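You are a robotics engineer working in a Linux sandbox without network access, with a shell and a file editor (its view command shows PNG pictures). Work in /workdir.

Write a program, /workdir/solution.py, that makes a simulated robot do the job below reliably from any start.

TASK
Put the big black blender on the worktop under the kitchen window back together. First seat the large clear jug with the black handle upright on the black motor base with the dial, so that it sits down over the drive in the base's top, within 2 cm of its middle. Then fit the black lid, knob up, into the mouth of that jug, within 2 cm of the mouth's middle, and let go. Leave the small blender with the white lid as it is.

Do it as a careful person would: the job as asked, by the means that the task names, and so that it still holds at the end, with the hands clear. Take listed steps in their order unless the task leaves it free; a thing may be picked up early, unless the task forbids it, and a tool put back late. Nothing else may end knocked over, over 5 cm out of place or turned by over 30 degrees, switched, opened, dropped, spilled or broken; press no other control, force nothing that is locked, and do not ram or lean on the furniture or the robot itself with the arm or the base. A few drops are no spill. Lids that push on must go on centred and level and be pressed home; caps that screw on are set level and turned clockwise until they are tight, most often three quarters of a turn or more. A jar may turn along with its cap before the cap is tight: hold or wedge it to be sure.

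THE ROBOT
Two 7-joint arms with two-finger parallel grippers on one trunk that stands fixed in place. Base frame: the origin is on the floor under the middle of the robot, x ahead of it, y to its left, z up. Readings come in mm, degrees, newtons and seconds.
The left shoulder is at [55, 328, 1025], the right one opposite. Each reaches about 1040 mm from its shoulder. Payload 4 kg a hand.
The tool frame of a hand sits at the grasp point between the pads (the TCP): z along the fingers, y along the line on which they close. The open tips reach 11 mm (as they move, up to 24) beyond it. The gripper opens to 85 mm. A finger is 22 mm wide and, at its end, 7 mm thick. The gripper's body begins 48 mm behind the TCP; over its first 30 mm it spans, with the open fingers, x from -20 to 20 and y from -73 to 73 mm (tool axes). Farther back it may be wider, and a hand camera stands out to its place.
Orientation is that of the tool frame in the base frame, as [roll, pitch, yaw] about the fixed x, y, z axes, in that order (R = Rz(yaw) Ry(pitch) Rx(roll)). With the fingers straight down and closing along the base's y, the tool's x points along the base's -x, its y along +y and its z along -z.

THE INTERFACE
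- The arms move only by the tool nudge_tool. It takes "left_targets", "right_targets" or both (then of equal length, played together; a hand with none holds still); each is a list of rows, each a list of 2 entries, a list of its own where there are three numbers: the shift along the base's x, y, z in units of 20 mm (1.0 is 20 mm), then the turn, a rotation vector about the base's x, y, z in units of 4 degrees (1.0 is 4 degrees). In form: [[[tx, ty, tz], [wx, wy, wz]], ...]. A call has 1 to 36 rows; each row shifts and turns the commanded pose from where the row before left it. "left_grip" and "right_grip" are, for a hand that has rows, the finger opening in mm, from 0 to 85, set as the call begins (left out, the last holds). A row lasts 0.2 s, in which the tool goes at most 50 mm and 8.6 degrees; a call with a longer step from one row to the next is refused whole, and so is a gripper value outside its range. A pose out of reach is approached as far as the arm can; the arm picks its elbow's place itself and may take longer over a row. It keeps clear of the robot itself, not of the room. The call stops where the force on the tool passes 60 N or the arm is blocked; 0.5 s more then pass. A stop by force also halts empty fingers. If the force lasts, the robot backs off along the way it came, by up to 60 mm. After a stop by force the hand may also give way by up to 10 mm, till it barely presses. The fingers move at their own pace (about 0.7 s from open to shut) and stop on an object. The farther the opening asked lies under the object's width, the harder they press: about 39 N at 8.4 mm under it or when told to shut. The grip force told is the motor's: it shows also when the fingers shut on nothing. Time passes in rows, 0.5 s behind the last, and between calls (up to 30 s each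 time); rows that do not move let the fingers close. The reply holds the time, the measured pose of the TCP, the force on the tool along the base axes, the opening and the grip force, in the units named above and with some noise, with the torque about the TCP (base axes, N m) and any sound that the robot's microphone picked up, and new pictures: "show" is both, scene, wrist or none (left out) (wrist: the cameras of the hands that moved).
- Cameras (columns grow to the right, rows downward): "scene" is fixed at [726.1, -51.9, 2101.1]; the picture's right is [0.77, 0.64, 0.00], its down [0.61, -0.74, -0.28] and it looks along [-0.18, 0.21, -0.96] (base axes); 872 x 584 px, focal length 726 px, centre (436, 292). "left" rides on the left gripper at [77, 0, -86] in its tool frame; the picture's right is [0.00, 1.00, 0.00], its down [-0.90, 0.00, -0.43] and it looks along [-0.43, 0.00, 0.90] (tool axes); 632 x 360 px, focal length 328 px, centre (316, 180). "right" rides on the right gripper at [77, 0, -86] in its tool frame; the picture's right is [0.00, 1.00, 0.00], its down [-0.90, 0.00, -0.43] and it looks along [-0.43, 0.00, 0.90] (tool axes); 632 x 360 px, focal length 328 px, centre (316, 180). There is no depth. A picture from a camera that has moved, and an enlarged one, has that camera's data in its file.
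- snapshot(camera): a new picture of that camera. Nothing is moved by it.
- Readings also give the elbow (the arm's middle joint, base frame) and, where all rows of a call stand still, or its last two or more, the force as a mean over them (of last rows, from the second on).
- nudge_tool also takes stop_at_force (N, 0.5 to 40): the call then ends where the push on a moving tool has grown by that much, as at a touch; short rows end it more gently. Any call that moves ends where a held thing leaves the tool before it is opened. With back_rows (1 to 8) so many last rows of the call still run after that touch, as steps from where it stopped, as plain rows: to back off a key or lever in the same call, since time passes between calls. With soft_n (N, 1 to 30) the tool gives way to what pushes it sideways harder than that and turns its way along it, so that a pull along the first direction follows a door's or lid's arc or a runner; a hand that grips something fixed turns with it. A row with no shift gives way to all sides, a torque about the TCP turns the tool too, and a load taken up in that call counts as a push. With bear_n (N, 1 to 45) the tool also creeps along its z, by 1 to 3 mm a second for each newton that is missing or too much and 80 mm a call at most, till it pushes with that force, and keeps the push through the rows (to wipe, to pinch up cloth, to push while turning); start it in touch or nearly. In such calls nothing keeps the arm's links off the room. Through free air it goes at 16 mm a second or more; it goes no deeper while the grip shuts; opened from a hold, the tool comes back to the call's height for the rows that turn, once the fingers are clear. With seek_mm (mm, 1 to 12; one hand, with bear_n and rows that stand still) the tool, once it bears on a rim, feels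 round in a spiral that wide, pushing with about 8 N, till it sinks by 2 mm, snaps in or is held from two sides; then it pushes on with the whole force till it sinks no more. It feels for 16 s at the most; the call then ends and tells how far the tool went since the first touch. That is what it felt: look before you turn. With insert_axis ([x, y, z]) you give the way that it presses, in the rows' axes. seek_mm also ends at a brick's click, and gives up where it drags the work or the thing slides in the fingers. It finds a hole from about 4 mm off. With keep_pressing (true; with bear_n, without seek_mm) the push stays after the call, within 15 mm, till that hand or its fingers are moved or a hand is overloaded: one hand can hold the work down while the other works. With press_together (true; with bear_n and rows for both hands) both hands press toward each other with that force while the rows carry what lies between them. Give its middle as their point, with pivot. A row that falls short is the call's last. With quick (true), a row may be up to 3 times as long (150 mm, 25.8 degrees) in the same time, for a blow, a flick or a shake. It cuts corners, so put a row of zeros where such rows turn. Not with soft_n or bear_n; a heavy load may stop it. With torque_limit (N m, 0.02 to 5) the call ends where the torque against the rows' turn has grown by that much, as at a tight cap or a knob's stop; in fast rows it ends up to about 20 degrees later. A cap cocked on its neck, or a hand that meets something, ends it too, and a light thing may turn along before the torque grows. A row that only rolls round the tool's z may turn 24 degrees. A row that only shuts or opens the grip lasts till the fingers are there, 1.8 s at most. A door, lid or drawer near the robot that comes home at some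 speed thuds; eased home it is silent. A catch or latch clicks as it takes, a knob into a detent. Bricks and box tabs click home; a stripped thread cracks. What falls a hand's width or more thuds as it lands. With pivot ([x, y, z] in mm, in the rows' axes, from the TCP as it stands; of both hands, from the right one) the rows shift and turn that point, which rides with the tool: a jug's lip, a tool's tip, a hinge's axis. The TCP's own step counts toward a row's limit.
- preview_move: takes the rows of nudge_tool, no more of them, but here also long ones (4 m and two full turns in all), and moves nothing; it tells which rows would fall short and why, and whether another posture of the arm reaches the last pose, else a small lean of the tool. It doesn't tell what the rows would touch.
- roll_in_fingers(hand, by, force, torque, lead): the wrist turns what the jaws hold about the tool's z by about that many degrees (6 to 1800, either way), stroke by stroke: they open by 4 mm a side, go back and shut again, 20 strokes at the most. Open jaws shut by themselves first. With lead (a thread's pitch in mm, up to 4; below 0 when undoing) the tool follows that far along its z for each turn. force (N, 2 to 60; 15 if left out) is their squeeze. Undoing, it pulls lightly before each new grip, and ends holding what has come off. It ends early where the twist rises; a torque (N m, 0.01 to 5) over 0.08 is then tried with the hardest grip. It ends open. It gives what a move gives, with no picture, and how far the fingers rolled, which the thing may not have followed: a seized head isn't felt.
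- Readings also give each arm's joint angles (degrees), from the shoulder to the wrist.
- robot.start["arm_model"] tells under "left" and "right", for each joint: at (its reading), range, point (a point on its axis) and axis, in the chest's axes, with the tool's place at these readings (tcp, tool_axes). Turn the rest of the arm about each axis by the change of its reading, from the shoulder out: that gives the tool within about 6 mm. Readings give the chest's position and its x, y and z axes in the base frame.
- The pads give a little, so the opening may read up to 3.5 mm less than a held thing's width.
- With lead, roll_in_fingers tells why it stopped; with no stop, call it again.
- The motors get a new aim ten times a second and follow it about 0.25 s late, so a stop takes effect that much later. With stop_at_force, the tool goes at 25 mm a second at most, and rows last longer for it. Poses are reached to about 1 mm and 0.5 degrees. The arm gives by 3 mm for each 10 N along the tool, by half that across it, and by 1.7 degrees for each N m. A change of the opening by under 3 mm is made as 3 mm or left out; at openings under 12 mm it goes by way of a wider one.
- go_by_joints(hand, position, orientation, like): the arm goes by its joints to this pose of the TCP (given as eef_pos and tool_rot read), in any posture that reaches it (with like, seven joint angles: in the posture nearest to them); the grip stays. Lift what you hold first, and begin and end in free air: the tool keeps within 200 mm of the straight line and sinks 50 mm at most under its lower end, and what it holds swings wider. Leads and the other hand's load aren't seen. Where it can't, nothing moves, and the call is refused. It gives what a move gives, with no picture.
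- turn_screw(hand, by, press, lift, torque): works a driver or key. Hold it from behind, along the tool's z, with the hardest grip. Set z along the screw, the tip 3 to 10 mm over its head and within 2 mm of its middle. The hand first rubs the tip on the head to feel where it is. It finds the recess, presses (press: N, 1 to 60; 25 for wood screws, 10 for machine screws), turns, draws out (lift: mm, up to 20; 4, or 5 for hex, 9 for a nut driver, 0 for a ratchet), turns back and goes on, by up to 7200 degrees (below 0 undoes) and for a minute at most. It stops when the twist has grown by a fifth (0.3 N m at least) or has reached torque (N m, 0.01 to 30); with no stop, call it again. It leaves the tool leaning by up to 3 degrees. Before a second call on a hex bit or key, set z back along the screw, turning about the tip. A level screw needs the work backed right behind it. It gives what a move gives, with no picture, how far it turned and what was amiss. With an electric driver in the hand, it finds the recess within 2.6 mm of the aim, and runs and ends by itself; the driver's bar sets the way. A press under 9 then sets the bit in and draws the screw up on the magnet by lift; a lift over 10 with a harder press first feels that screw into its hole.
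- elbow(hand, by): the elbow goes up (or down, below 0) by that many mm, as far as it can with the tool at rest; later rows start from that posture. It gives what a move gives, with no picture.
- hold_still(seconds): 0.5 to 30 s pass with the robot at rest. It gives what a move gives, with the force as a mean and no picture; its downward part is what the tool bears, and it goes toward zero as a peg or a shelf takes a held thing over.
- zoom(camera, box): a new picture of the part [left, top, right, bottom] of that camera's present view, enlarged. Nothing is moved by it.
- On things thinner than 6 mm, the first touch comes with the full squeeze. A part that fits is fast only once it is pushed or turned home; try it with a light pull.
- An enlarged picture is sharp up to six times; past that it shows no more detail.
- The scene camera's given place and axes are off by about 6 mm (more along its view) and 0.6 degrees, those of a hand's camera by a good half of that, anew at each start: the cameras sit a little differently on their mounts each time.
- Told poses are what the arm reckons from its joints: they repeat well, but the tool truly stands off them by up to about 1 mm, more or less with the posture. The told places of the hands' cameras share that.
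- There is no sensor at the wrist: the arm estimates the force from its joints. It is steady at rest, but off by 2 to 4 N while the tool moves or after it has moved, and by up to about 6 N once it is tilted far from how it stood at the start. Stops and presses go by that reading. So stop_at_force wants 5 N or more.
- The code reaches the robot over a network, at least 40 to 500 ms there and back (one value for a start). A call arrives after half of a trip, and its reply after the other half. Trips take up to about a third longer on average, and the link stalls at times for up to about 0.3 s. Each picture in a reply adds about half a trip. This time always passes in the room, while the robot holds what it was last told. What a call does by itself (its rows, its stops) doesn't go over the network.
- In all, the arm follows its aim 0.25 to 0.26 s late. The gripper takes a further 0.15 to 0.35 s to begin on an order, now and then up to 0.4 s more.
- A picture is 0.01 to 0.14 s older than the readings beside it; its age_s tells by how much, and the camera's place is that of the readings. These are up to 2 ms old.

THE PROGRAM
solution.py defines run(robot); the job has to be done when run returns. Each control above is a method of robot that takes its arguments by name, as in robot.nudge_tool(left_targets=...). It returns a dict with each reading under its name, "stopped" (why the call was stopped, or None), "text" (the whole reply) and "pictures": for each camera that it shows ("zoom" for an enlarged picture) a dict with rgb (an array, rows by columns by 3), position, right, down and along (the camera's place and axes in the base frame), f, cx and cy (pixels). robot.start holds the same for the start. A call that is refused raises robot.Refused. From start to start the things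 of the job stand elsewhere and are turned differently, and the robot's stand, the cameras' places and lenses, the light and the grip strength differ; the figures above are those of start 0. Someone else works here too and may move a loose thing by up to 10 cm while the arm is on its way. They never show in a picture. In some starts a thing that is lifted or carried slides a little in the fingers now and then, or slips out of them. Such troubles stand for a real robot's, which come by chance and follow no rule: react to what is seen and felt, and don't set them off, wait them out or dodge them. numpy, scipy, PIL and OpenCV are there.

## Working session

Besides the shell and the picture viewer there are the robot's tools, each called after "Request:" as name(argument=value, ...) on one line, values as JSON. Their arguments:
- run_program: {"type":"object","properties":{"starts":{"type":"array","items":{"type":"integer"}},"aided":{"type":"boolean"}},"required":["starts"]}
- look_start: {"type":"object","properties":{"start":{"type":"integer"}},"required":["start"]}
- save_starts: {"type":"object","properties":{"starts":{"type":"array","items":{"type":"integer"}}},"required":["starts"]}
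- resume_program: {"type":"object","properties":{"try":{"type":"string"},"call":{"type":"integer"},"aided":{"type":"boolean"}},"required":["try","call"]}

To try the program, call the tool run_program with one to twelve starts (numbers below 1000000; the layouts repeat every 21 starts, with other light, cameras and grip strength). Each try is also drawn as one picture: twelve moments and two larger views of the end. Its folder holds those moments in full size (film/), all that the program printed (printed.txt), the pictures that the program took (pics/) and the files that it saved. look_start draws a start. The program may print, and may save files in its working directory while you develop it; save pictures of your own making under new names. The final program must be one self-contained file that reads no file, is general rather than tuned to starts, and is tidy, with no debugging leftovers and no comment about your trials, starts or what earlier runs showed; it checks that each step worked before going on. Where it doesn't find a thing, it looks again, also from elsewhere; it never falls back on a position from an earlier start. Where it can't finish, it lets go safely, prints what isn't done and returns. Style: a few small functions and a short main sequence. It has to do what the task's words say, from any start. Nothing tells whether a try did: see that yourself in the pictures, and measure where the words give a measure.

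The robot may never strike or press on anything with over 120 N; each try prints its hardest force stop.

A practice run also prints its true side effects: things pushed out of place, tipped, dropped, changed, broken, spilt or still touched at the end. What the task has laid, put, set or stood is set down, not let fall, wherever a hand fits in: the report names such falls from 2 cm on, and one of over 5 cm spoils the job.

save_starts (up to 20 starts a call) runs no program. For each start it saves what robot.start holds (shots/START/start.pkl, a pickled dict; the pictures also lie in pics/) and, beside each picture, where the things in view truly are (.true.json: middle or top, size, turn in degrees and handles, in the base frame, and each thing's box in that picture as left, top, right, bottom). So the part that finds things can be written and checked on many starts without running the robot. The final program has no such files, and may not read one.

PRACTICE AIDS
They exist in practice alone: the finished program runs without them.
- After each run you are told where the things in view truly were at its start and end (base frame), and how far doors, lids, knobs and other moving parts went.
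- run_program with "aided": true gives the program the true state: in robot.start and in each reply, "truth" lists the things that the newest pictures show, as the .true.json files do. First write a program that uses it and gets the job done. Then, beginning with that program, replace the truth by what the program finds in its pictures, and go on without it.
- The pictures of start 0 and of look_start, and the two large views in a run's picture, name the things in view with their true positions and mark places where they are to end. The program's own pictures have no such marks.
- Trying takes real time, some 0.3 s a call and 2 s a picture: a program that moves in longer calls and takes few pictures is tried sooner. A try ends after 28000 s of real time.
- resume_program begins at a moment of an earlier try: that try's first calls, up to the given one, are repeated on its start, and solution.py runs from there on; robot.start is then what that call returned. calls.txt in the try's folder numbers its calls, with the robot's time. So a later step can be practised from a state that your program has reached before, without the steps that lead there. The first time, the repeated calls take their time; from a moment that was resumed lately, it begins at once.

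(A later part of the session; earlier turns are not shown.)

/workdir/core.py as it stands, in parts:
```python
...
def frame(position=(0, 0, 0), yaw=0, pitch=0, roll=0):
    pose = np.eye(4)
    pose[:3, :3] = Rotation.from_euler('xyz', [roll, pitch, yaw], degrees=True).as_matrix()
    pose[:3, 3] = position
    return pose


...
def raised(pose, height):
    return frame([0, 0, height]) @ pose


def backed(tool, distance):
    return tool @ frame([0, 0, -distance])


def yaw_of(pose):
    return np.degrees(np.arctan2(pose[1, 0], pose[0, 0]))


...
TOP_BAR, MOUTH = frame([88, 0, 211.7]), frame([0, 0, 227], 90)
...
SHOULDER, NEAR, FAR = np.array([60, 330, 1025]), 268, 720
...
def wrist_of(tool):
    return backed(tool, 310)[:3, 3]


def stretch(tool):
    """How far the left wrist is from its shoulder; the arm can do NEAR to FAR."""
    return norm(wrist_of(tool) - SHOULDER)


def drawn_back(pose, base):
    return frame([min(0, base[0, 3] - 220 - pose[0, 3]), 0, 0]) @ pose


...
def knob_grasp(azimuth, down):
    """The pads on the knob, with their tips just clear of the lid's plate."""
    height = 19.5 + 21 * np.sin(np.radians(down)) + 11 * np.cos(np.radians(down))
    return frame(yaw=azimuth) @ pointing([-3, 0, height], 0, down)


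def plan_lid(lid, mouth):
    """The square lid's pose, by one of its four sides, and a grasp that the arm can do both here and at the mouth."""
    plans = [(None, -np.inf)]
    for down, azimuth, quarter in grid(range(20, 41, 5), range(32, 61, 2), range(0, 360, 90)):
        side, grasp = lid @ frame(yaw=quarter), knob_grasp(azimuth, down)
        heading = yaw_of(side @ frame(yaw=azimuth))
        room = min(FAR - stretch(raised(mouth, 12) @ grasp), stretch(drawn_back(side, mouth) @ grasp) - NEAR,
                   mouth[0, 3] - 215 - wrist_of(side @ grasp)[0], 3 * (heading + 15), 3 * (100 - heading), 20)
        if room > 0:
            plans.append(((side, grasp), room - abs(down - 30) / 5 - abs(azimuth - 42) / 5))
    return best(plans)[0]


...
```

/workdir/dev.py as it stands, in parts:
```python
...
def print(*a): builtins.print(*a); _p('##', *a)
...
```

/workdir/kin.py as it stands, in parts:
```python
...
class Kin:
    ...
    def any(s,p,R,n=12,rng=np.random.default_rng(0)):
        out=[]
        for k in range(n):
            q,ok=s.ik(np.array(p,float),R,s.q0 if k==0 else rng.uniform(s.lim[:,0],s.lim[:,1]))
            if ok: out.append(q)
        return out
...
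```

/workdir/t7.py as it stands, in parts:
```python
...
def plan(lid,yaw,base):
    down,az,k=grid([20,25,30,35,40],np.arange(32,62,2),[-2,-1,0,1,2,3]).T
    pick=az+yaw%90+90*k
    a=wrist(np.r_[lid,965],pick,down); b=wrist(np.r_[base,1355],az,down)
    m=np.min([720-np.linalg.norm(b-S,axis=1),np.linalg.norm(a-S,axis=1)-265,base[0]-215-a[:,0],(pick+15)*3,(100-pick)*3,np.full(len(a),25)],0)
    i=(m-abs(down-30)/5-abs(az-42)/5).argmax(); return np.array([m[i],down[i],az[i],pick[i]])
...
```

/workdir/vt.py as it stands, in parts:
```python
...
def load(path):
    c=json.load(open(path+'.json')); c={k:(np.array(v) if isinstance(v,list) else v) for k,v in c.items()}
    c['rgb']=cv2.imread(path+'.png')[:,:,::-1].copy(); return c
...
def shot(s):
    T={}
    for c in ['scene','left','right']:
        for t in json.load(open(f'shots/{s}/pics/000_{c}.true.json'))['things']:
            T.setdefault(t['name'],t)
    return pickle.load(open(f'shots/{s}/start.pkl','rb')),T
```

```bash
cd /workdir && cat > t20.py <<'EOF'
import numpy as np, pickle, core as C
from core import *
from kin import Kin
from vt import shot
np.set_printoptions(precision=0,suppress=True,linewidth=200)
st=pickle.load(open('shots/0/start.pkl','rb')); K=Kin(st,'left'); print(K.lim.T)
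for s in range(21):
    st,T=shot(s); b=np.array(T['jug blender base']['top']); l=T['blender lid']; p=np.array(l['centre'][:2]); j=np.array(T['jug blender jug mouth']['top'][:2])
    mouth=frame(b,-90)@MOUTH; lid=frame([*p,925],l['yaw']); plan=plan_lid(lid,mouth)
    txt='none'
    if plan: 
        g=plan[0]@plan[1]; qs=K.any(g[:3,3],g[:3,:3],n=6)
        txt='head %.0f down %.0f stretch %.0f wrist %s'%(np.degrees(np.arctan2(g[1,2],g[0,2])),np.degrees(np.arcsin(-g[2,2])),stretch(g),wrist_of(g))+' q6 %s'%np.array([q[5] for q in qs])
    print(s,b[:2],'jug',j,'lid',p,p-b[:2],l['yaw'],txt)
EOF
python3 t20.py; grep -h "close_in\|lift" runs/021_start6/out.txt | tail -12
```

```text
[[-175. -126. -175.    2. -175. -117. -175.]
 [ 175.  126.  175.  145.  175.  117.  175.]]
0 [780. 425.] jug [513. 101.] lid [529. 376.] [-251.  -49.] -122.0 head 92 down 30 stretch 537 wrist [ 538.  105. 1120.] q6 [ 68. 108.  73.]
1 [780. 475.] jug [564. 275.] lid [591. 467.] [-189.   -8.] -6.0 head 38 down 25 stretch 317 wrist [ 367.  292. 1094.] q6 [-32.  59. -73. -27.]
2 [680. 425.] jug [436. 298.] lid [450. 488.] [-230.   63.] 89.0 head 59 down 30 stretch 278 wrist [ 310.  255. 1120.] q6 [-3.  4.  3.  3. 73.]
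3 [780. 425.] jug [507.  98.] lid [506. 408.] [-274.  -17.] -89.0 head 49 down 20 stretch 294 wrist [ 313.  186. 1068.] q6 [ -7. -17. -38.]
4 [830. 425.] jug [544.  20.] lid [584. 303.] [-246. -122.] 13.0 head 51 down 20 stretch 427 wrist [ 399.   74. 1068.] q6 [26. 23. 46. 67.]
5 [830. 425.] jug [548. -78.] lid [566. 333.] [-264.  -92.] -68.0 head 60 down 20 stretch 441 wrist [ 419.   78. 1068.] q6 [ 35.  32. -43. -92. -46.]
6 [830. 425.] jug [567. -62.] lid [566. 214.] [-264. -211.] -118.0 head 94 down 20 stretch 668 wrist [ 587.  -80. 1068.] q6 [ 102. -102. -110.  102. -102.]
7 [680. 425.] jug [454. 159.] lid [473. 445.] [-207.   20.] 68.0 none
8 [730. 425.] jug [488. -47.] lid [492. 445.] [-238.   20.] 118.0 head 70 down 30 stretch 379 wrist [ 399.  190. 1120.] q6 [  28.   38. -104.   83.]
9 [730. 475.] jug [476.  69.] lid [545. 466.] [-185.   -9.] -96.0 head 50 down 25 stretch 321 wrist [ 362.  248. 1094.] q6 [-12.  14.]
10 [730. 425.] jug [516. 175.] lid [508. 449.] [-222.   24.] 128.0 head 80 down 30 stretch 438 wrist [ 461.  182. 1120.] q6 [ 42. -97.]
11 [730. 525.] jug [517.  58.] lid [472. 504.] [-258.  -21.] -166.0 head 58 down 30 stretch 290 wrist [ 328.  274. 1120.] q6 [  -7. -109. -109.]
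12 [780. 425.] jug [509. 190.] lid [536. 425.] [-244.    0.] -172.0 head 50 down 25 stretch 326 wrist [ 353.  207. 1094.] q6 [-3.  5.  5.  5.]
13 [780. 425.] jug [546. 152.] lid [545. 467.] [-235.   42.] -36.0 head 88 down 30 stretch 503 wrist [ 536.  196. 1120.] q6 [ 53. -99.  51. 109.]
14 [730. 425.] jug [474. -76.] lid [481. 346.] [-249.  -79.] 51.0 head 93 down 30 stretch 513 wrist [ 495.   75. 1120.] q6 [  70.   91. -101.   86.]
15 [830. 425.] jug [553. -34.] lid [596. 420.] [-234.   -5.] 110.0 head 58 down 20 stretch 414 wrist [ 440.  170. 1068.] q6 [  17.   26.  -15.  -15. -109.]
16 [780. 425.] jug [546. -78.] lid [605. 440.] [-175.   15.] 92.0 head 44 down 25 stretch 359 wrist [ 401.  243. 1094.] q6 [-12.  16.  76. -84. -70.]
17 [830. 425.] jug [561.  -8.] lid [597. 366.] [-233.  -59.] 69.0 head 21 down 20 stretch 275 wrist [ 322.  261. 1068.] q6 [-53. -67. 112.]
18 [730. 425.] jug [470. -36.] lid [500. 286.] [-230. -139.] -169.0 head 53 down 30 stretch 392 wrist [ 337.   69. 1120.] q6 [  33. -112.   37.]
19 [780. 475.] jug [568. 324.] lid [563. 526.] [-217.   51.] 99.0 head 51 down 25 stretch 333 wrist [ 384.  305. 1094.] q6 [-19. -24. -63. -98.]
20 [730. 425.] jug [474. 123.] lid [505. 480.] [-225.   55.] 77.0 head 23 down 40 stretch 270 wrist [ 284.  386. 1166.] q6 [-33. -26. -20. 110.]
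m 62 l close_in [ 568 -151 1138] [ 75  44  12  86  99  69 -30] E [ 141   51 1329] F [-1  3  0] w36 
see 10 close_in jug sup 0.83 true [567 -62 925] y-90 t0 err [-0.1 -1.3  0.7] y-1.0 t0.1
m 66 l lift [ 568 -151 1158] [ 75  42  12  84  98  69 -27] E [ 140   58 1336] F [ 0  1 -5] w19 
m 170 l close_in [ 566  171 1114] [-128  -69 -108   30    8  117  -89] E [ 289    9 1173] F [-1  4 -2] w60 
see 21 close_in lid sup 0.98 true [566 214 925] y-118 t0 err [-0.   1.2  0. ] y0.3 t0.0
m 172 l close_in [ 568  190 1040] [-127  -74 -107   37    3  112  -95] E [ 293   -3 1136] F [ 0  3 -1] w60 
see 22 close_in lid sup 1.00 true [566 214 925] y-118 t0 err [-0.3  1.3  0. ] y0.1 t0.0
m 175 l close_in [566 212 990] [-124  -77 -107   47    0  104  -98] E [ 281  -16 1117] F [0 3 0] w60 
see 23 close_in lid sup 1.00 true [566 214 925] y-118 t0 err [-0.2  1.   0. ] y0.2 t0.0
m 178 l close_in [566 212 962] [-124  -78 -108   49    0  101 -101] E [ 278  -21 1104] F [0 3 0] w60 
see 24 close_in lid sup 1.00 true [566 214 925] y-118 t0 err [-0.4  0.9  0.2] y0.3 t0.0
m 182 l lift [566 212 982] [-124  -77 -108   48    0  102  -99] E [ 278  -19 1114] F [ 0  2 -2] w36 
```

```bash
cd /workdir && python3 - <<'EOF'
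s=open('core.py').read()
a='''        room = min(FAR - stretch(raised(mouth, 12) @ grasp), stretch(drawn_back(side, mouth) @ grasp) - NEAR,
                   mouth[0, 3] - 215 - wrist_of(side @ grasp)[0], 3 * (heading + 15), 3 * (100 - heading), 20)
'''
b='''        room = min(FAR - stretch(raised(mouth, 12) @ grasp), FAR - 90 - stretch(side @ grasp),
                   stretch(drawn_back(side, mouth) @ grasp) - NEAR, mouth[0, 3] - 215 - wrist_of(side @ grasp)[0],
                   3 * (heading + 15), 3 * (100 - heading), 20)
'''
assert a in s
open('core.py','w').write(s.replace(a,b))
EOF
cat > t21.py <<'EOF'
import numpy as np, core as C
from core import *
np.set_printoptions(precision=0,suppress=True,linewidth=200)
rng=np.random.default_rng(0)
from vt import shot
import collections
tot=collections.Counter()
for s in range(21):
    st,T=shot(s); b=np.array(T['jug blender base']['top']); l=T['blender lid']; p=np.array(l['centre'][:2])
    mouth=frame(b,-90)@MOUTH
    res=collections.Counter(); bad=[]
    for k in range(24):
        q=p+(rng.uniform(-1,1,2)*[30,100] if k else 0); q[0]=np.clip(q[0],b[0]-290,b[0]-170)
        lid=frame([*q,925],l['yaw'] if k==0 else rng.uniform(0,90)); plan=plan_lid(lid,mouth)
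        if plan: res['direct']+=1; continue
        turn = (25 + yaw_of(mouth) - yaw_of(lid) + 45) % 90 - 45
        g=knob_grasp(65 - turn / 2 - yaw_of(lid), 55)
        l2=drawn_back(lid,mouth)@frame(yaw=turn)
        ss=[stretch(x) for x in (lid@g,drawn_back(lid,mouth)@g,l2@g,lid@raised(backed(g,50),130))]
        ok=plan_lid(l2,mouth) is not None
        res['turn ok' if ok and min(ss)>NEAR and max(ss)<FAR else 'BAD']+=1
        if not(ok and min(ss)>NEAR and max(ss)<FAR): bad.append((q,round(yaw_of(lid)),ok,np.array(ss)))
        if k==0: res['first turned']=1
    print(s,b[:2],p,dict(res),*bad[:3],flush=True); tot+=res
print(tot)
EOF
time python3 t21.py
```

```text
0 [780. 425.] [529. 376.] {'direct': 22, 'turn ok': 2}
1 [780. 475.] [591. 467.] {'direct': 24}
2 [680. 425.] [450. 488.] {'direct': 20, 'turn ok': 4}
3 [780. 425.] [506. 408.] {'direct': 21, 'turn ok': 3}
4 [830. 425.] [584. 303.] {'direct': 24}
5 [830. 425.] [566. 333.] {'direct': 24}
6 [830. 425.] [566. 214.] {'direct': 23, 'turn ok': 1}
7 [680. 425.] [473. 445.] {'turn ok': 5, 'first turned': 1, 'direct': 19}
8 [730. 425.] [492. 445.] {'direct': 23, 'turn ok': 1}
9 [730. 475.] [545. 466.] {'direct': 20, 'turn ok': 4}
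10 [730. 425.] [508. 449.] {'direct': 21, 'turn ok': 3}
11 [730. 525.] [472. 504.] {'direct': 24}
12 [780. 425.] [536. 425.] {'direct': 23, 'turn ok': 1}
13 [780. 425.] [545. 467.] {'direct': 23, 'turn ok': 1}
14 [730. 425.] [481. 346.] {'direct': 23, 'turn ok': 1}
15 [830. 425.] [596. 420.] {'direct': 24}
16 [780. 425.] [605. 440.] {'direct': 24}
17 [830. 425.] [597. 366.] {'direct': 24}
18 [730. 425.] [500. 286.] {'direct': 24}
19 [780. 475.] [563. 526.] {'direct': 23, 'turn ok': 1}
20 [730. 425.] [505. 480.] {'direct': 23, 'turn ok': 1}
Counter({'direct': 476, 'turn ok': 28, 'first turned': 1})
real	0m29.509s
user	0m29.179s
sys	0m0.098s
```

View /workdir/runs/021_start6/film.png

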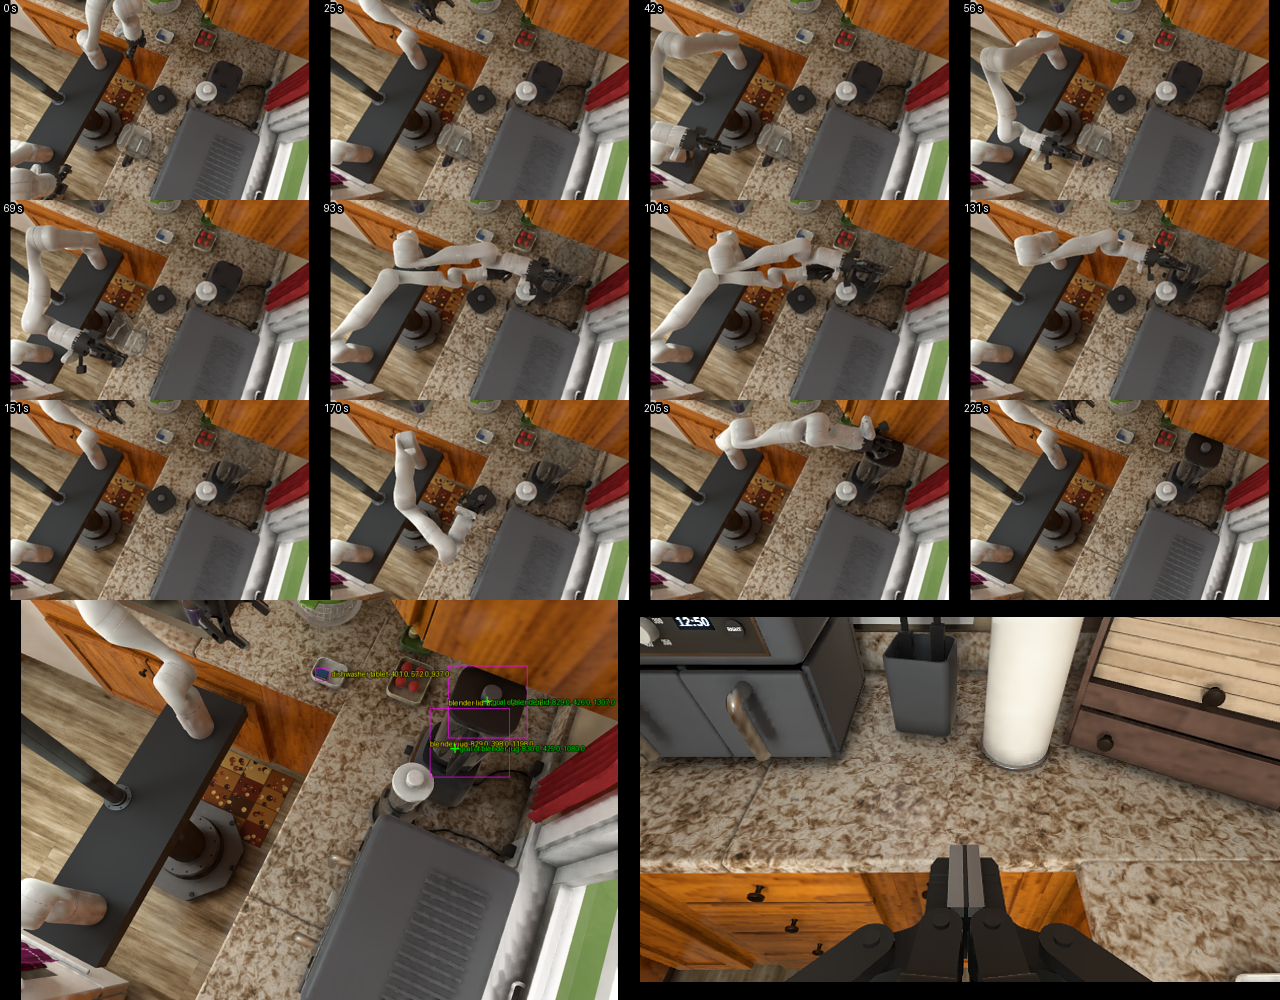

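```bash
cd /workdir && head -40 runs/021_start6/out.txt | cut -c1-190; ls runs/021_start6 runs/021_start6/film
```

```text
calib [ 3.3 -1.8  0.1  0.1 -0.2 -0.1] sup 0.99
m 5 l get_ready [ 270  336 1260] [ 70 -19  40  77  14 117 155] E [  20  459 1423] F [ 1  3 -2] w85 
m 13 l get_ready [ 330  380 1329] [  3 -40  10 102   0  60   7] E [-209  350 1348] F [2 2 1] w85 
calib [-1.8 -4.4 -4.8  0.2  0.1  0.1] sup 0.93
m 18 r get_ready [ 269 -335 1260] [ 70 -19  40  77  14 117 155] E [  20 -460 1423] F [ 1 -1  0] w85 
m 25 r get_ready [ 280 -480 1280] [  5 -52  30 113  -3  53  28] E [-266 -366 1288] F [ 2  2 -1] w85 
m 26 l find [ 330  380 1331] [  3 -40  10 102   0  60   8] E [-209  351 1348] F [1 2 0] w85 
see 2 search motor base sup 0.85 true [ 830  425 1080] y-90 t0 err [2.3 0.8 0.1] y0.3 t0.0
m 30 l find [ 340  130 1319] [-13 -30 -34  90  -4  67 -16] E [-151  288 1386] F [0 1 0] w85 
see 3 search jug sup 0.82 true [567 -62 925] y-90 t0 err [1.8 0.2 0. ] y-0.1 t0.0
m 42 l close_in [ 425 -176 1248] [82 36  1 54 68 91 14] E [ 100   84 1364] F [3 3 2] w36 
see 4 close_in jug sup 0.89 true [567 -62 925] y-90 t0 err [0.4 0.1 0.1] y-0.0 t0.0
m 44 l close_in [ 445 -168 1199] [82 36  3 69 74 84  0] E [ 101   84 1364] F [1 3 2] w36 
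see 5 close_in jug sup 0.86 true [567 -62 925] y-90 t0 err [1.1 0.  0.1] y-0.4 t0.1
m 49 l close_in [ 470 -162 1155] [ 81  38   5  79  80  79 -13] E [ 105   73 1355] F [1 3 3] w36 
see 6 close_in jug sup 0.91 true [567 -62 925] y-90 t0 err [0.1 0.2 0.4] y0.0 t0.1
m 53 l close_in [ 497 -157 1143] [ 80  41   8  83  86  77 -20] E [ 111   58 1342] F [2 3 2] w36 
see 7 close_in jug sup 0.84 true [567 -62 925] y-90 t0 err [-0.1 -0.4  0.9] y-0.2 t0.1
m 56 l close_in [ 523 -153 1137] [ 79  43  11  86  94  76 -28] E [ 119   46 1330] F [0 4 0] w36 
see 8 close_in jug sup 0.83 true [567 -62 925] y-90 t0 err [ 4.1 -0.5  0.9] y-2.7 t0.1
m 59 l close_in [ 549 -151 1137] [ 77  43  11  88  98  71 -31] E [ 131   53 1334] F [2 3 0] w36 
see 9 close_in jug sup 0.85 true [567 -62 925] y-90 t0 err [ 1.1 -1.5  0.7] y-2.1 t0.1
m 62 l close_in [ 568 -151 1138] [ 75  44  12  86  99  69 -30] E [ 141   51 1329] F [-1  3  0] w36 
see 10 close_in jug sup 0.83 true [567 -62 925] y-90 t0 err [-0.1 -1.3  0.7] y-1.0 t0.1
m 66 l lift [ 568 -151 1158] [ 75  42  12  84  98  69 -27] E [ 140   58 1336] F [ 0  1 -5] w19 
m 70 l place_jug [ 569 -151 1339] [73 32 10 67 90 67  2] E [ 130  117 1381] F [ 1  3 -4] w19 
m 74 l place_jug [ 594  299 1442] [ 53 -15  29 102  97  29  13] E [   3  416 1433] F [ 1  3 -5] w19 
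m 78 l place_jug [ 870  298 1443] [ 35  35  64  58 103 -17 -33] E [ 264  196 1368] F [ 2  2 -5] w19 
m 80 l place_jug [ 871  297 1331] [ 42  42  72  76  44 -21  19] E [ 276  146 1336] F [ 2  4 -4] w19 
m 88 r place_jug [ 331   50 1152] [-21 -23 -81 138 -38 -30   6] E [-101 -280 1410] F [-1 -2  0] w0 
m 94 r place_jug [ 676  382 1095] [-107  -72 -130   52  -58  -25    9] E [ 164   58 1150] F [ 1 -2  0] w0 
see 11 place_jug motor base sup 0.73 true [ 830  425 1080] y-90 t0 err [0.  0.6 1.6] y0.2 t0.1
see 12 watch_jug jug sup 0.97 true [ 867  376 1116] y-89 t3 err [ 5.1 -0.9  1.2] y-5.4 t3.2
m 98 l seat_jug [ 862  303 1309] [ 47  45  78  80  40 -19  23] E [ 275  117 1317] F [ 1  4 -4] w19 
see 13 watch_jug jug sup 0.94 true [ 851  391 1099] y-85 t1 err [4.  0.6 0.3] y-2.9 t0.2
m 104 l seat_jug [ 835  335 1306] [ 47  44  82  87  38 -29  26] E [ 269  121 1325] F [ 1  3 -5] w19 
see 14 watch_jug jug sup 0.93 true [ 827  426 1097] y-86 t1 err [1.7 0.4 1.4] y-0.1 t1.6
m 107 l centre_jug [ 835  339 1306] [ 44  41  79  87  42 -32  24] E [ 268  142 1339] F [ 0  3 -5] w19 
see 15 watch_jug jug sup 0.95 true [ 828  425 1094] y-89 t1 err [0.8 0.7 2.3] y0.9 t0.3
m 110 l seat_jug [ 835  338 1292] [ 44  43  80  89  38 -34  27] E [ 274  134 1330] F [ 0  3 -1] w19 STOP stopped in row 8 (left hand): the force on the tool changed by as much as was asked; 
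runs/021_start6:
calls.txt
film
film.png
log.pkl
out.txt
pics
printed.txt
solution.py

runs/021_start6/film:
00_0s.png
01_25s.png
02_42s.png
03_56s.png
04_69s.png
05_93s.png
06_104s.png
07_131s.png
08_151s.png
09_170s.png
10_205s.png
11_225s.png
```

```bash
cd /workdir && cat core.py dev.py > solution.py && python3 -c "import solution" ; awk 'length>120' core.py
```

```text
(no output)
```

Request:
run_program(starts=[3,4,5,8,10,12], aided=true)

```text
start 3: the program ran to its end; ended at 250 s after 114 calls; force stops 0; side effects: none; picture: runs/022_start3/film.png
truly, at the start (base frame, mm): blender jug middle [507.0, 71.0, 1043.0], turned -90.0 degrees; jug blender base top [780.0, 425.0, 1080.0], turned -90.0 degrees; blender lid middle [506.0, 408.0, 946.0], turned -89.0 degrees; jug blender jug mouth top [507.0, 98.0, 1152.0], turned -90.0 degrees; dishwasher tablet middle [351.0, 572.0, 937.0], turned 1.0 degrees; dishwasher tablet dish middle [368.0, 586.0, 935.0], turned 0.0 degrees; jug blender paddle middle [507.0, 98.0, 943.0], turned to 0.0 degrees (shut 0.0, open 360.0); air fryer right start button middle [664.0, -170.0, 1189.0], slid to -0.0 (shut 0.0, open 2.0); blender cup middle [710.0, 250.0, 1138.0], turned -90.0 degrees; jug blender speed dial middle [678.0, 425.0, 985.0], turned to 0.0 degrees (shut 0.0, open 120.0); cup lid middle [710.0, 250.0, 1213.0], turned -90.0 degrees; personal blender middle [710.0, 250.0, 1004.0], turned -90.0 degrees; air fryer left start button middle [664.0, 80.0, 1189.0], slid to -0.0 (shut 0.0, open 2.0); air fryer heat dial middle [657.0, -45.0, 1189.0], turned to 0.0 degrees (shut 0.0, open 210.0); strawberry middle [576.0, 644.0, 944.0], turned -88.0 degrees; strawberry middle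 [617.0, 643.0, 944.0], turned -93.0 degrees
truly, at the end (base frame, mm): blender jug middle [780.0, 400.0, 1198.0], turned -90.0 degrees; jug blender base top [780.0, 425.0, 1080.0], turned -90.0 degrees; blender lid middle [777.0, 424.0, 1328.0], turned -90.0 degrees; jug blender jug mouth top [781.0, 427.0, 1307.0], turned -90.0 degrees; cup lid middle [710.0, 250.0, 1213.0], turned -90.0 degrees; dishwasher tablet middle [351.0, 572.0, 937.0], turned 1.0 degrees
truly, parts that move: jug blender paddle turns from 0 (shut) to 360 (open) degrees: 0 at the start, 0 to 0.8 on the way, 0.8 at the end; air fryer right start button slides from 0 (shut) to 2 (open) mm: -0 at the start, -0 to -0 on the way, -0 at the end; jug blender speed dial turns from 0 (shut) to 120 (open) degrees: 0 at the start, 0 to 0 on the way, 0 at the end; air fryer left start button slides from 0 (shut) to 2 (open) mm: -0 at the start, -0 to -0 on the way, -0 at the end; air fryer heat dial turns from 0 (shut) to 210 (open) degrees: 0 at the start, 0 to 0 on the way, 0 at the end; air fryer right basket slides from 0 (shut) to 200 (open) mm: 0 at the start, 0 to 0 on the way, 0 at the end; air fryer left basket slides from 0 (shut) to 200 (open) mm: 0 at the start, 0 to 0 on the way, 0 at the end; personal blender mix button slides from 0 (shut) to 2 (open) mm: -0 at the start, -0 to -0 on the way, -0 at the end
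Trying again: the jug is not where it was expected.
The jug is seated on its base and the lid is in its mouth.

start 4: the program ran to its end; ended at 224 s after 99 calls; force stops 0; side effects: none; picture: runs/022_start4/film.png
truly, at the start (base frame, mm): blender jug middle [544.0, -7.0, 1043.0], turned -90.0 degrees; jug blender base top [830.0, 425.0, 1080.0], turned -90.0 degrees; blender lid middle [584.0, 303.0, 946.0], turned 13.0 degrees; jug blender jug mouth top [544.0, 20.0, 1152.0], turned -90.0 degrees; dishwasher tablet middle [401.0, 572.0, 937.0], turned 1.0 degrees; dishwasher tablet dish middle [418.0, 586.0, 935.0], turned 0.0 degrees; air fryer right start button middle [714.0, -170.0, 1189.0], slid to -0.0 (shut 0.0, open 2.0); jug blender speed dial middle [728.0, 425.0, 985.0], turned to 0.0 degrees (shut 0.0, open 120.0); cup lid middle [760.0, 250.0, 1213.0], turned -90.0 degrees; jug blender paddle middle [544.0, 20.0, 943.0], turned to 0.0 degrees (shut 0.0, open 360.0); personal blender middle [760.0, 250.0, 1004.0], turned -90.0 degrees; air fryer left start button middle [714.0, 80.0, 1189.0], slid to -0.0 (shut 0.0, open 2.0); strawberry middle [626.0, 644.0, 944.0], turned -88.0 degrees; air fryer heat dial middle [707.0, -45.0, 1189.0], turned to 0.0 degrees (shut 0.0, open 210.0)
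truly, at the end (base frame, mm): blender jug middle [830.0, 399.0, 1198.0], turned -89.0 degrees; jug blender base top [830.0, 425.0, 1080.0], turned -90.0 degrees; blender lid middle [832.0, 426.0, 1328.0], turned 2.0 degrees; jug blender jug mouth top [830.0, 427.0, 1307.0], turned -89.0 degrees; dishwasher tablet middle [401.0, 572.0, 937.0], turned 1.0 degrees
truly, parts that move: air fryer right start button slides from 0 (shut) to 2 (open) mm: -0 at the start, -0 to -0 on the way, -0 at the end; jug blender speed dial turns from 0 (shut) to 120 (open) degrees: 0 at the start, 0 to 0 on the way, 0 at the end; jug blender paddle turns from 0 (shut) to 360 (open) degrees: 0 at the start, 0 to 0 on the way, -0 at the end; air fryer left start button slides from 0 (shut) to 2 (open) mm: -0 at the start, -0 to -0 on the way, -0 at the end; air fryer heat dial turns from 0 (shut) to 210 (open) degrees: 0 at the start, 0 to 0 on the way, 0 at the end; air fryer right basket slides from 0 (shut) to 200 (open) mm: 0 at the start, 0 to 0 on the way, 0 at the end; air fryer left basket slides from 0 (shut) to 200 (open) mm: 0 at the start, 0 to 0 on the way, 0 at the end; personal blender mix button slides from 0 (shut) to 2 (open) mm: -0 at the start, -0 to -0 on the way, -0 at the end
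The jug is seated on its base and the lid is in its mouth.

start 5: the program ran to its end; ended at 531 s after 191 calls; force stops 0; side effects: none; picture: runs/022_start5/film.png
truly, at the start (base frame, mm): blender jug middle [548.0, -105.0, 1043.0], turned -90.0 degrees; jug blender base top [830.0, 425.0, 1080.0], turned -90.0 degrees; blender lid middle [566.0, 333.0, 946.0], turned -68.0 degrees; jug blender jug mouth top [548.0, -78.0, 1152.0], turned -90.0 degrees; dishwasher tablet middle [401.0, 572.0, 937.0], turned 1.0 degrees; dishwasher tablet dish middle [418.0, 586.0, 935.0], turned 0.0 degrees; jug blender paddle middle [548.0, -78.0, 943.0], turned to 0.0 degrees (shut 0.0, open 360.0); air fryer right start button middle [714.0, -170.0, 1189.0], slid to -0.0 (shut 0.0, open 2.0); jug blender speed dial middle [728.0, 425.0, 985.0], turned to 0.0 degrees (shut 0.0, open 120.0); blender cup middle [760.0, 250.0, 1138.0], turned -90.0 degrees; cup lid middle [760.0, 250.0, 1213.0], turned -90.0 degrees; personal blender middle [760.0, 250.0, 1004.0], turned -90.0 degrees; strawberry middle [626.0, 644.0, 944.0], turned -88.0 degrees; air fryer heat dial middle [707.0, -45.0, 1189.0], turned to 0.0 degrees (shut 0.0, open 210.0)
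truly, at the end (base frame, mm): blender jug middle [825.0, 401.0, 1198.0], turned -95.0 degrees; jug blender base top [830.0, 425.0, 1080.0], turned -90.0 degrees; blender lid middle [566.0, 333.0, 946.0], turned -68.0 degrees; jug blender jug mouth top [827.0, 428.0, 1307.0], turned -95.0 degrees; air fryer left start button middle [714.0, 80.0, 1189.0], slid to -0.0 (shut 0.0, open 2.0); personal blender mix button middle [708.0, 250.0, 1000.0], slid to -0.0 (shut 0.0, open 2.0); air fryer heat dial middle [707.0, -45.0, 1189.0], turned to 0.0 degrees (shut 0.0, open 210.0); blender cup middle [760.0, 250.0, 1138.0], turned -90.0 degrees; personal blender paddle middle [760.0, 250.0, 1093.0], turned to 0.0 degrees (shut 0.0, open 360.0); cup lid middle [760.0, 250.0, 1213.0], turned -90.0 degrees; personal blender middle [760.0, 250.0, 1004.0], turned -90.0 degrees; air fryer left basket middle [801.0, 51.0, 1002.0], slid to 0.0 (shut 0.0, open 200.0); air fryer right start button middle [714.0, -170.0, 1189.0], slid to -0.0 (shut 0.0, open 2.0); dishwasher tablet middle [401.0, 572.0, 937.0], turned 1.0 degrees
truly, parts that move: jug blender paddle turns from 0 (shut) to 360 (open) degrees: 0 at the start, 0 to 1.5 on the way, 1.2 at the end; air fryer right start button slides from 0 (shut) to 2 (open) mm: -0 at the start, -0 to -0 on the way, -0 at the end; jug blender speed dial turns from 0 (shut) to 120 (open) degrees: 0 at the start, 0 to 0 on the way, 0 at the end; air fryer heat dial turns from 0 (shut) to 210 (open) degrees: 0 at the start, 0 to 0 on the way, 0 at the end; air fryer left start button slides from 0 (shut) to 2 (open) mm: -0 at the start, -0 to -0 on the way, -0 at the end; air fryer right basket slides from 0 (shut) to 200 (open) mm: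 0 at the start, 0 to 0 on the way, 0 at the end; air fryer left basket slides from 0 (shut) to 200 (open) mm: 0 at the start, 0 to 0 on the way, 0 at the end; kitchen top drawer slides from 0 (shut) to 390 (open) mm: 0 at the start, 0 to 0 on the way, 0 at the end
Trying again: the jug is not where it was expected.
Trying again: the left hand cannot get there.
Trying again: the left hand cannot get there.
Trying again: the left hand cannot get there.
Trying again: the left hand cannot get there.
Trying again: the left hand cannot get there.
Trying again: the left hand cannot get there.
Trying again: the left hand cannot get there.
Trying again: the left hand cannot get there.
Trying again: the left hand cannot get there.
Trying again: the left hand cannot get there.
Trying again: the left hand cannot get there.
Not done: the lid is not on the jug (the left hand cannot get there).

start 8: the program ran to its end; ended at 284 s after 116 calls; force stops 0; side effects: none; picture: runs/022_start8/film.png
truly, at the start (base frame, mm): blender jug middle [488.0, -74.0, 1043.0], turned -90.0 degrees; jug blender base top [730.0, 425.0, 1080.0], turned -90.0 degrees; blender lid middle [492.0, 445.0, 946.0], turned 118.0 degrees; jug blender jug mouth top [488.0, -47.0, 1152.0], turned -90.0 degrees; personal blender mix button middle [608.0, 250.0, 1000.0], slid to -0.0 (shut 0.0, open 2.0); air fryer right start button middle [614.0, -170.0, 1189.0], slid to -0.0 (shut 0.0, open 2.0); blender cup middle [660.0, 250.0, 1138.0], turned -90.0 degrees; personal blender paddle middle [660.0, 250.0, 1093.0], turned to 0.0 degrees (shut 0.0, open 360.0); jug blender speed dial middle [628.0, 425.0, 985.0], turned to 0.0 degrees (shut 0.0, open 120.0); cup lid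 middle [660.0, 250.0, 1213.0], turned -90.0 degrees; dishwasher tablet middle [301.0, 572.0, 937.0], turned 1.0 degrees; dishwasher tablet dish middle [318.0, 586.0, 935.0], turned 0.0 degrees; personal blender middle [660.0, 250.0, 1004.0], turned -90.0 degrees; air fryer left start button middle [614.0, 80.0, 1189.0], slid to -0.0 (shut 0.0, open 2.0); jug blender paddle middle [488.0, -47.0, 943.0], turned to 0.0 degrees (shut 0.0, open 360.0); air fryer heat dial middle [607.0, -45.0, 1189.0], turned to 0.0 degrees (shut 0.0, open 210.0)
truly, at the end (base frame, mm): blender jug middle [730.0, 398.0, 1198.0], turned -91.0 degrees; blender lid middle [732.0, 427.0, 1328.0], turned 88.0 degrees; jug blender jug mouth top [731.0, 425.0, 1307.0], turned -91.0 degrees; cup lid middle [660.0, 250.0, 1213.0], turned -90.0 degrees; blender cup middle [660.0, 250.0, 1138.0], turned -90.0 degrees; personal blender paddle middle [660.0, 250.0, 1093.0], turned to 0.0 degrees (shut 0.0, open 360.0); air fryer left start button middle [614.0, 80.0, 1189.0], slid to -0.0 (shut 0.0, open 2.0); dishwasher tablet middle [301.0, 572.0, 937.0], turned 1.0 degrees; corner bowl cupboard door middle [372.0, 624.0, 1701.0], turned to 0.0 degrees (shut 0.0, open 105.0); dishwasher tablet dish middle [318.0, 586.0, 935.0], turned 0.0 degrees
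truly, parts that move: personal blender mix button slides from 0 (shut) to 2 (open) mm: -0 at the start, -0 to -0 on the way, -0 at the end; air fryer right start button slides from 0 (shut) to 2 (open) mm: -0 at the start, -0 to -0 on the way, -0 at the end; personal blender paddle turns from 0 (shut) to 360 (open) degrees: 0 at the start, 0 to 0 on the way, 0 at the end; jug blender speed dial turns from 0 (shut) to 120 (open) degrees: 0 at the start, 0 to 0 on the way, 0 at the end; air fryer left start button slides from 0 (shut) to 2 (open) mm: -0 at the start, -0 to -0 on the way, -0 at the end; jug blender paddle turns from 0 (shut) to 360 (open) degrees: 0 at the start, 0 to 0.6 on the way, 0.6 at the end; air fryer heat dial turns from 0 (shut) to 210 (open) degrees: 0 at the start, 0 to 0 on the way, 0 at the end; air fryer right basket slides from 0 (shut) to 200 (open) mm: 0 at the start, 0 to 0 on the way, 0 at the end
Trying again: the jug is not where it was expected.
The jug is seated on its base and the lid is in its mouth.

start 10: the program ran to its end; ended at 292 s after 135 calls; force stops 0; side effects: none; picture: runs/022_start10/film.png
truly, at the start (base frame, mm): blender jug middle [516.0, 148.0, 1043.0], turned -90.0 degrees; jug blender base top [730.0, 425.0, 1080.0], turned -90.0 degrees; blender lid middle [508.0, 449.0, 946.0], turned 128.0 degrees; jug blender jug mouth top [516.0, 175.0, 1152.0], turned -90.0 degrees; personal blender mix button middle [608.0, 250.0, 1000.0], slid to -0.0 (shut 0.0, open 2.0); jug blender paddle middle [516.0, 175.0, 943.0], turned to 0.0 degrees (shut 0.0, open 360.0); blender cup middle [660.0, 250.0, 1138.0], turned -90.0 degrees; jug blender speed dial middle [628.0, 425.0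, 985.0], turned to 0.0 degrees (shut 0.0, open 120.0); cup lid middle [660.0, 250.0, 1213.0], turned -90.0 degrees; dishwasher tablet middle [301.0, 572.0, 937.0], turned 1.0 degrees; dishwasher tablet dish middle [318.0, 586.0, 935.0], turned 0.0 degrees; personal blender middle [660.0, 250.0, 1004.0], turned -90.0 degrees; air fryer left start button middle [614.0, 80.0, 1189.0], slid to -0.0 (shut 0.0, open 2.0); air fryer heat dial middle [607.0, -45.0, 1189.0], turned to 0.0 degrees (shut 0.0, open 210.0); jug blender middle [730.0, 425.0, 1006.0], turned -90.0 degrees; strawberry middle [526.0, 644.0, 944.0], turned -88.0 degrees
truly, at the end (base frame, mm): blender jug middle [729.0, 396.0, 1198.0], turned -89.0 degrees; jug blender base top [730.0, 425.0, 1080.0], turned -90.0 degrees; blender lid middle [728.0, 426.0, 1328.0], turned 90.0 degrees; jug blender jug mouth top [728.0, 424.0, 1307.0], turned -89.0 degrees; cup lid middle [660.0, 250.0, 1213.0], turned -90.0 degrees; blender cup middle [660.0, 250.0, 1138.0], turned -90.0 degrees; air fryer left start button middle [614.0, 80.0, 1189.0], slid to -0.0 (shut 0.0, open 2.0); dishwasher tablet middle [301.0, 572.0, 937.0], turned 1.0 degrees; corner bowl cupboard door middle [372.0, 624.0, 1701.0], turned to 0.0 degrees (shut 0.0, open 105.0); dishwasher tablet dish middle [318.0, 586.0, 935.0], turned 0.0 degrees
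truly, parts that move: personal blender mix button slides from 0 (shut) to 2 (open) mm: -0 at the start, -0 to -0 on the way, -0 at the end; jug blender paddle turns from 0 (shut) to 360 (open) degrees: 0 at the start, 0 to 0.4 on the way, 0.4 at the end; jug blender speed dial turns from 0 (shut) to 120 (open) degrees: 0 at the start, 0 to 0 on the way, 0 at the end; air fryer left start button slides from 0 (shut) to 2 (open) mm: -0 at the start, -0 to -0 on the way, -0 at the end; air fryer heat dial turns from 0 (shut) to 210 (open) degrees: 0 at the start, 0 to 0 on the way, 0 at the end; air fryer right basket slides from 0 (shut) to 200 (open) mm: 0 at the start, 0 to 0 on the way, 0 at the end; corner bowl cupboard door turns from 0 (shut) to 105 (open) degrees: 0 at the start, 0 to 0 on the way, 0 at the end; personal blender paddle turns from 0 (shut) to 360 (open) degrees: 0 at the start, 0 to 0 on the way, 0 at the end
Trying again: the jug is not where it was expected.
Trying again: the fingers hold nothing.
The jug is seated on its base and the lid is in its mouth.

start 12: the program ran to its end; ended at 272 s after 114 calls; force stops 0; side effects: none; picture: runs/022_start12/film.png
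truly, at the start (base frame, mm): blender jug middle [509.0, 163.0, 1043.0], turned -90.0 degrees; jug blender base top [780.0, 425.0, 1080.0], turned -90.0 degrees; blender lid middle [536.0, 425.0, 946.0], turned -172.0 degrees; jug blender jug mouth top [509.0, 190.0, 1152.0], turned -90.0 degrees; jug blender paddle middle [509.0, 190.0, 943.0], turned to 0.0 degrees (shut 0.0, open 360.0); dishwasher tablet middle [351.0, 572.0, 937.0], turned 1.0 degrees; dishwasher tablet dish middle [368.0, 586.0, 935.0], turned 0.0 degrees; personal blender mix button middle [658.0, 250.0, 1000.0], slid to -0.0 (shut 0.0, open 2.0); blender cup middle [710.0, 250.0, 1138.0], turned -90.0 degrees; jug blender speed dial middle [678.0, 425.0, 985.0], turned to 0.0 degrees (shut 0.0, open 120.0); personal blender paddle middle [710.0, 250.0, 1093.0], turned to 0.0 degrees (shut 0.0, open 360.0); cup lid middle [710.0, 250.0, 1213.0], turned -90.0 degrees; personal blender middle [710.0, 250.0, 1004.0], turned -90.0 degrees; air fryer left start button middle [664.0, 80.0, 1189.0], slid to -0.0 (shut 0.0, open 2.0); air fryer heat dial middle [657.0, -45.0, 1189.0], turned to 0.0 degrees (shut 0.0, open 210.0); strawberry middle [576.0, 644.0, 944.0], turned -88.0 degrees
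truly, at the end (base frame, mm): blender jug middle [781.0, 397.0, 1198.0], turned -90.0 degrees; jug blender base top [780.0, 425.0, 1080.0], turned -90.0 degrees; blender lid middle [780.0, 426.0, 1328.0], turned -179.0 degrees; jug blender jug mouth top [781.0, 425.0, 1307.0], turned -90.0 degrees; cup lid middle [710.0, 250.0, 1213.0], turned -90.0 degrees; dishwasher tablet middle [351.0, 572.0, 937.0], turned 1.0 degrees
truly, parts that move: jug blender paddle turns from 0 (shut) to 360 (open) degrees: 0 at the start, 0 to 1.3 on the way, 1.3 at the end; personal blender mix button slides from 0 (shut) to 2 (open) mm: -0 at the start, -0 to -0 on the way, -0 at the end; jug blender speed dial turns from 0 (shut) to 120 (open) degrees: 0 at the start, 0 to 0 on the way, 0 at the end; personal blender paddle turns from 0 (shut) to 360 (open) degrees: 0 at the start, 0 to 0 on the way, 0 at the end; air fryer left start button slides from 0 (shut) to 2 (open) mm: -0 at the start, -0 to -0 on the way, -0 at the end; air fryer heat dial turns from 0 (shut) to 210 (open) degrees: 0 at the start, 0 to 0 on the way, 0 at the end; air fryer right basket slides from 0 (shut) to 200 (open) mm: 0 at the start, 0 to 0 on the way, 0 at the end; air fryer left basket slides from 0 (shut) to 200 (open) mm: 0 at the start, 0 to 0 on the way, 0 at the end
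Trying again: the jug is not where it was expected.
The jug is seated on its base and the lid is in its mouth.
```

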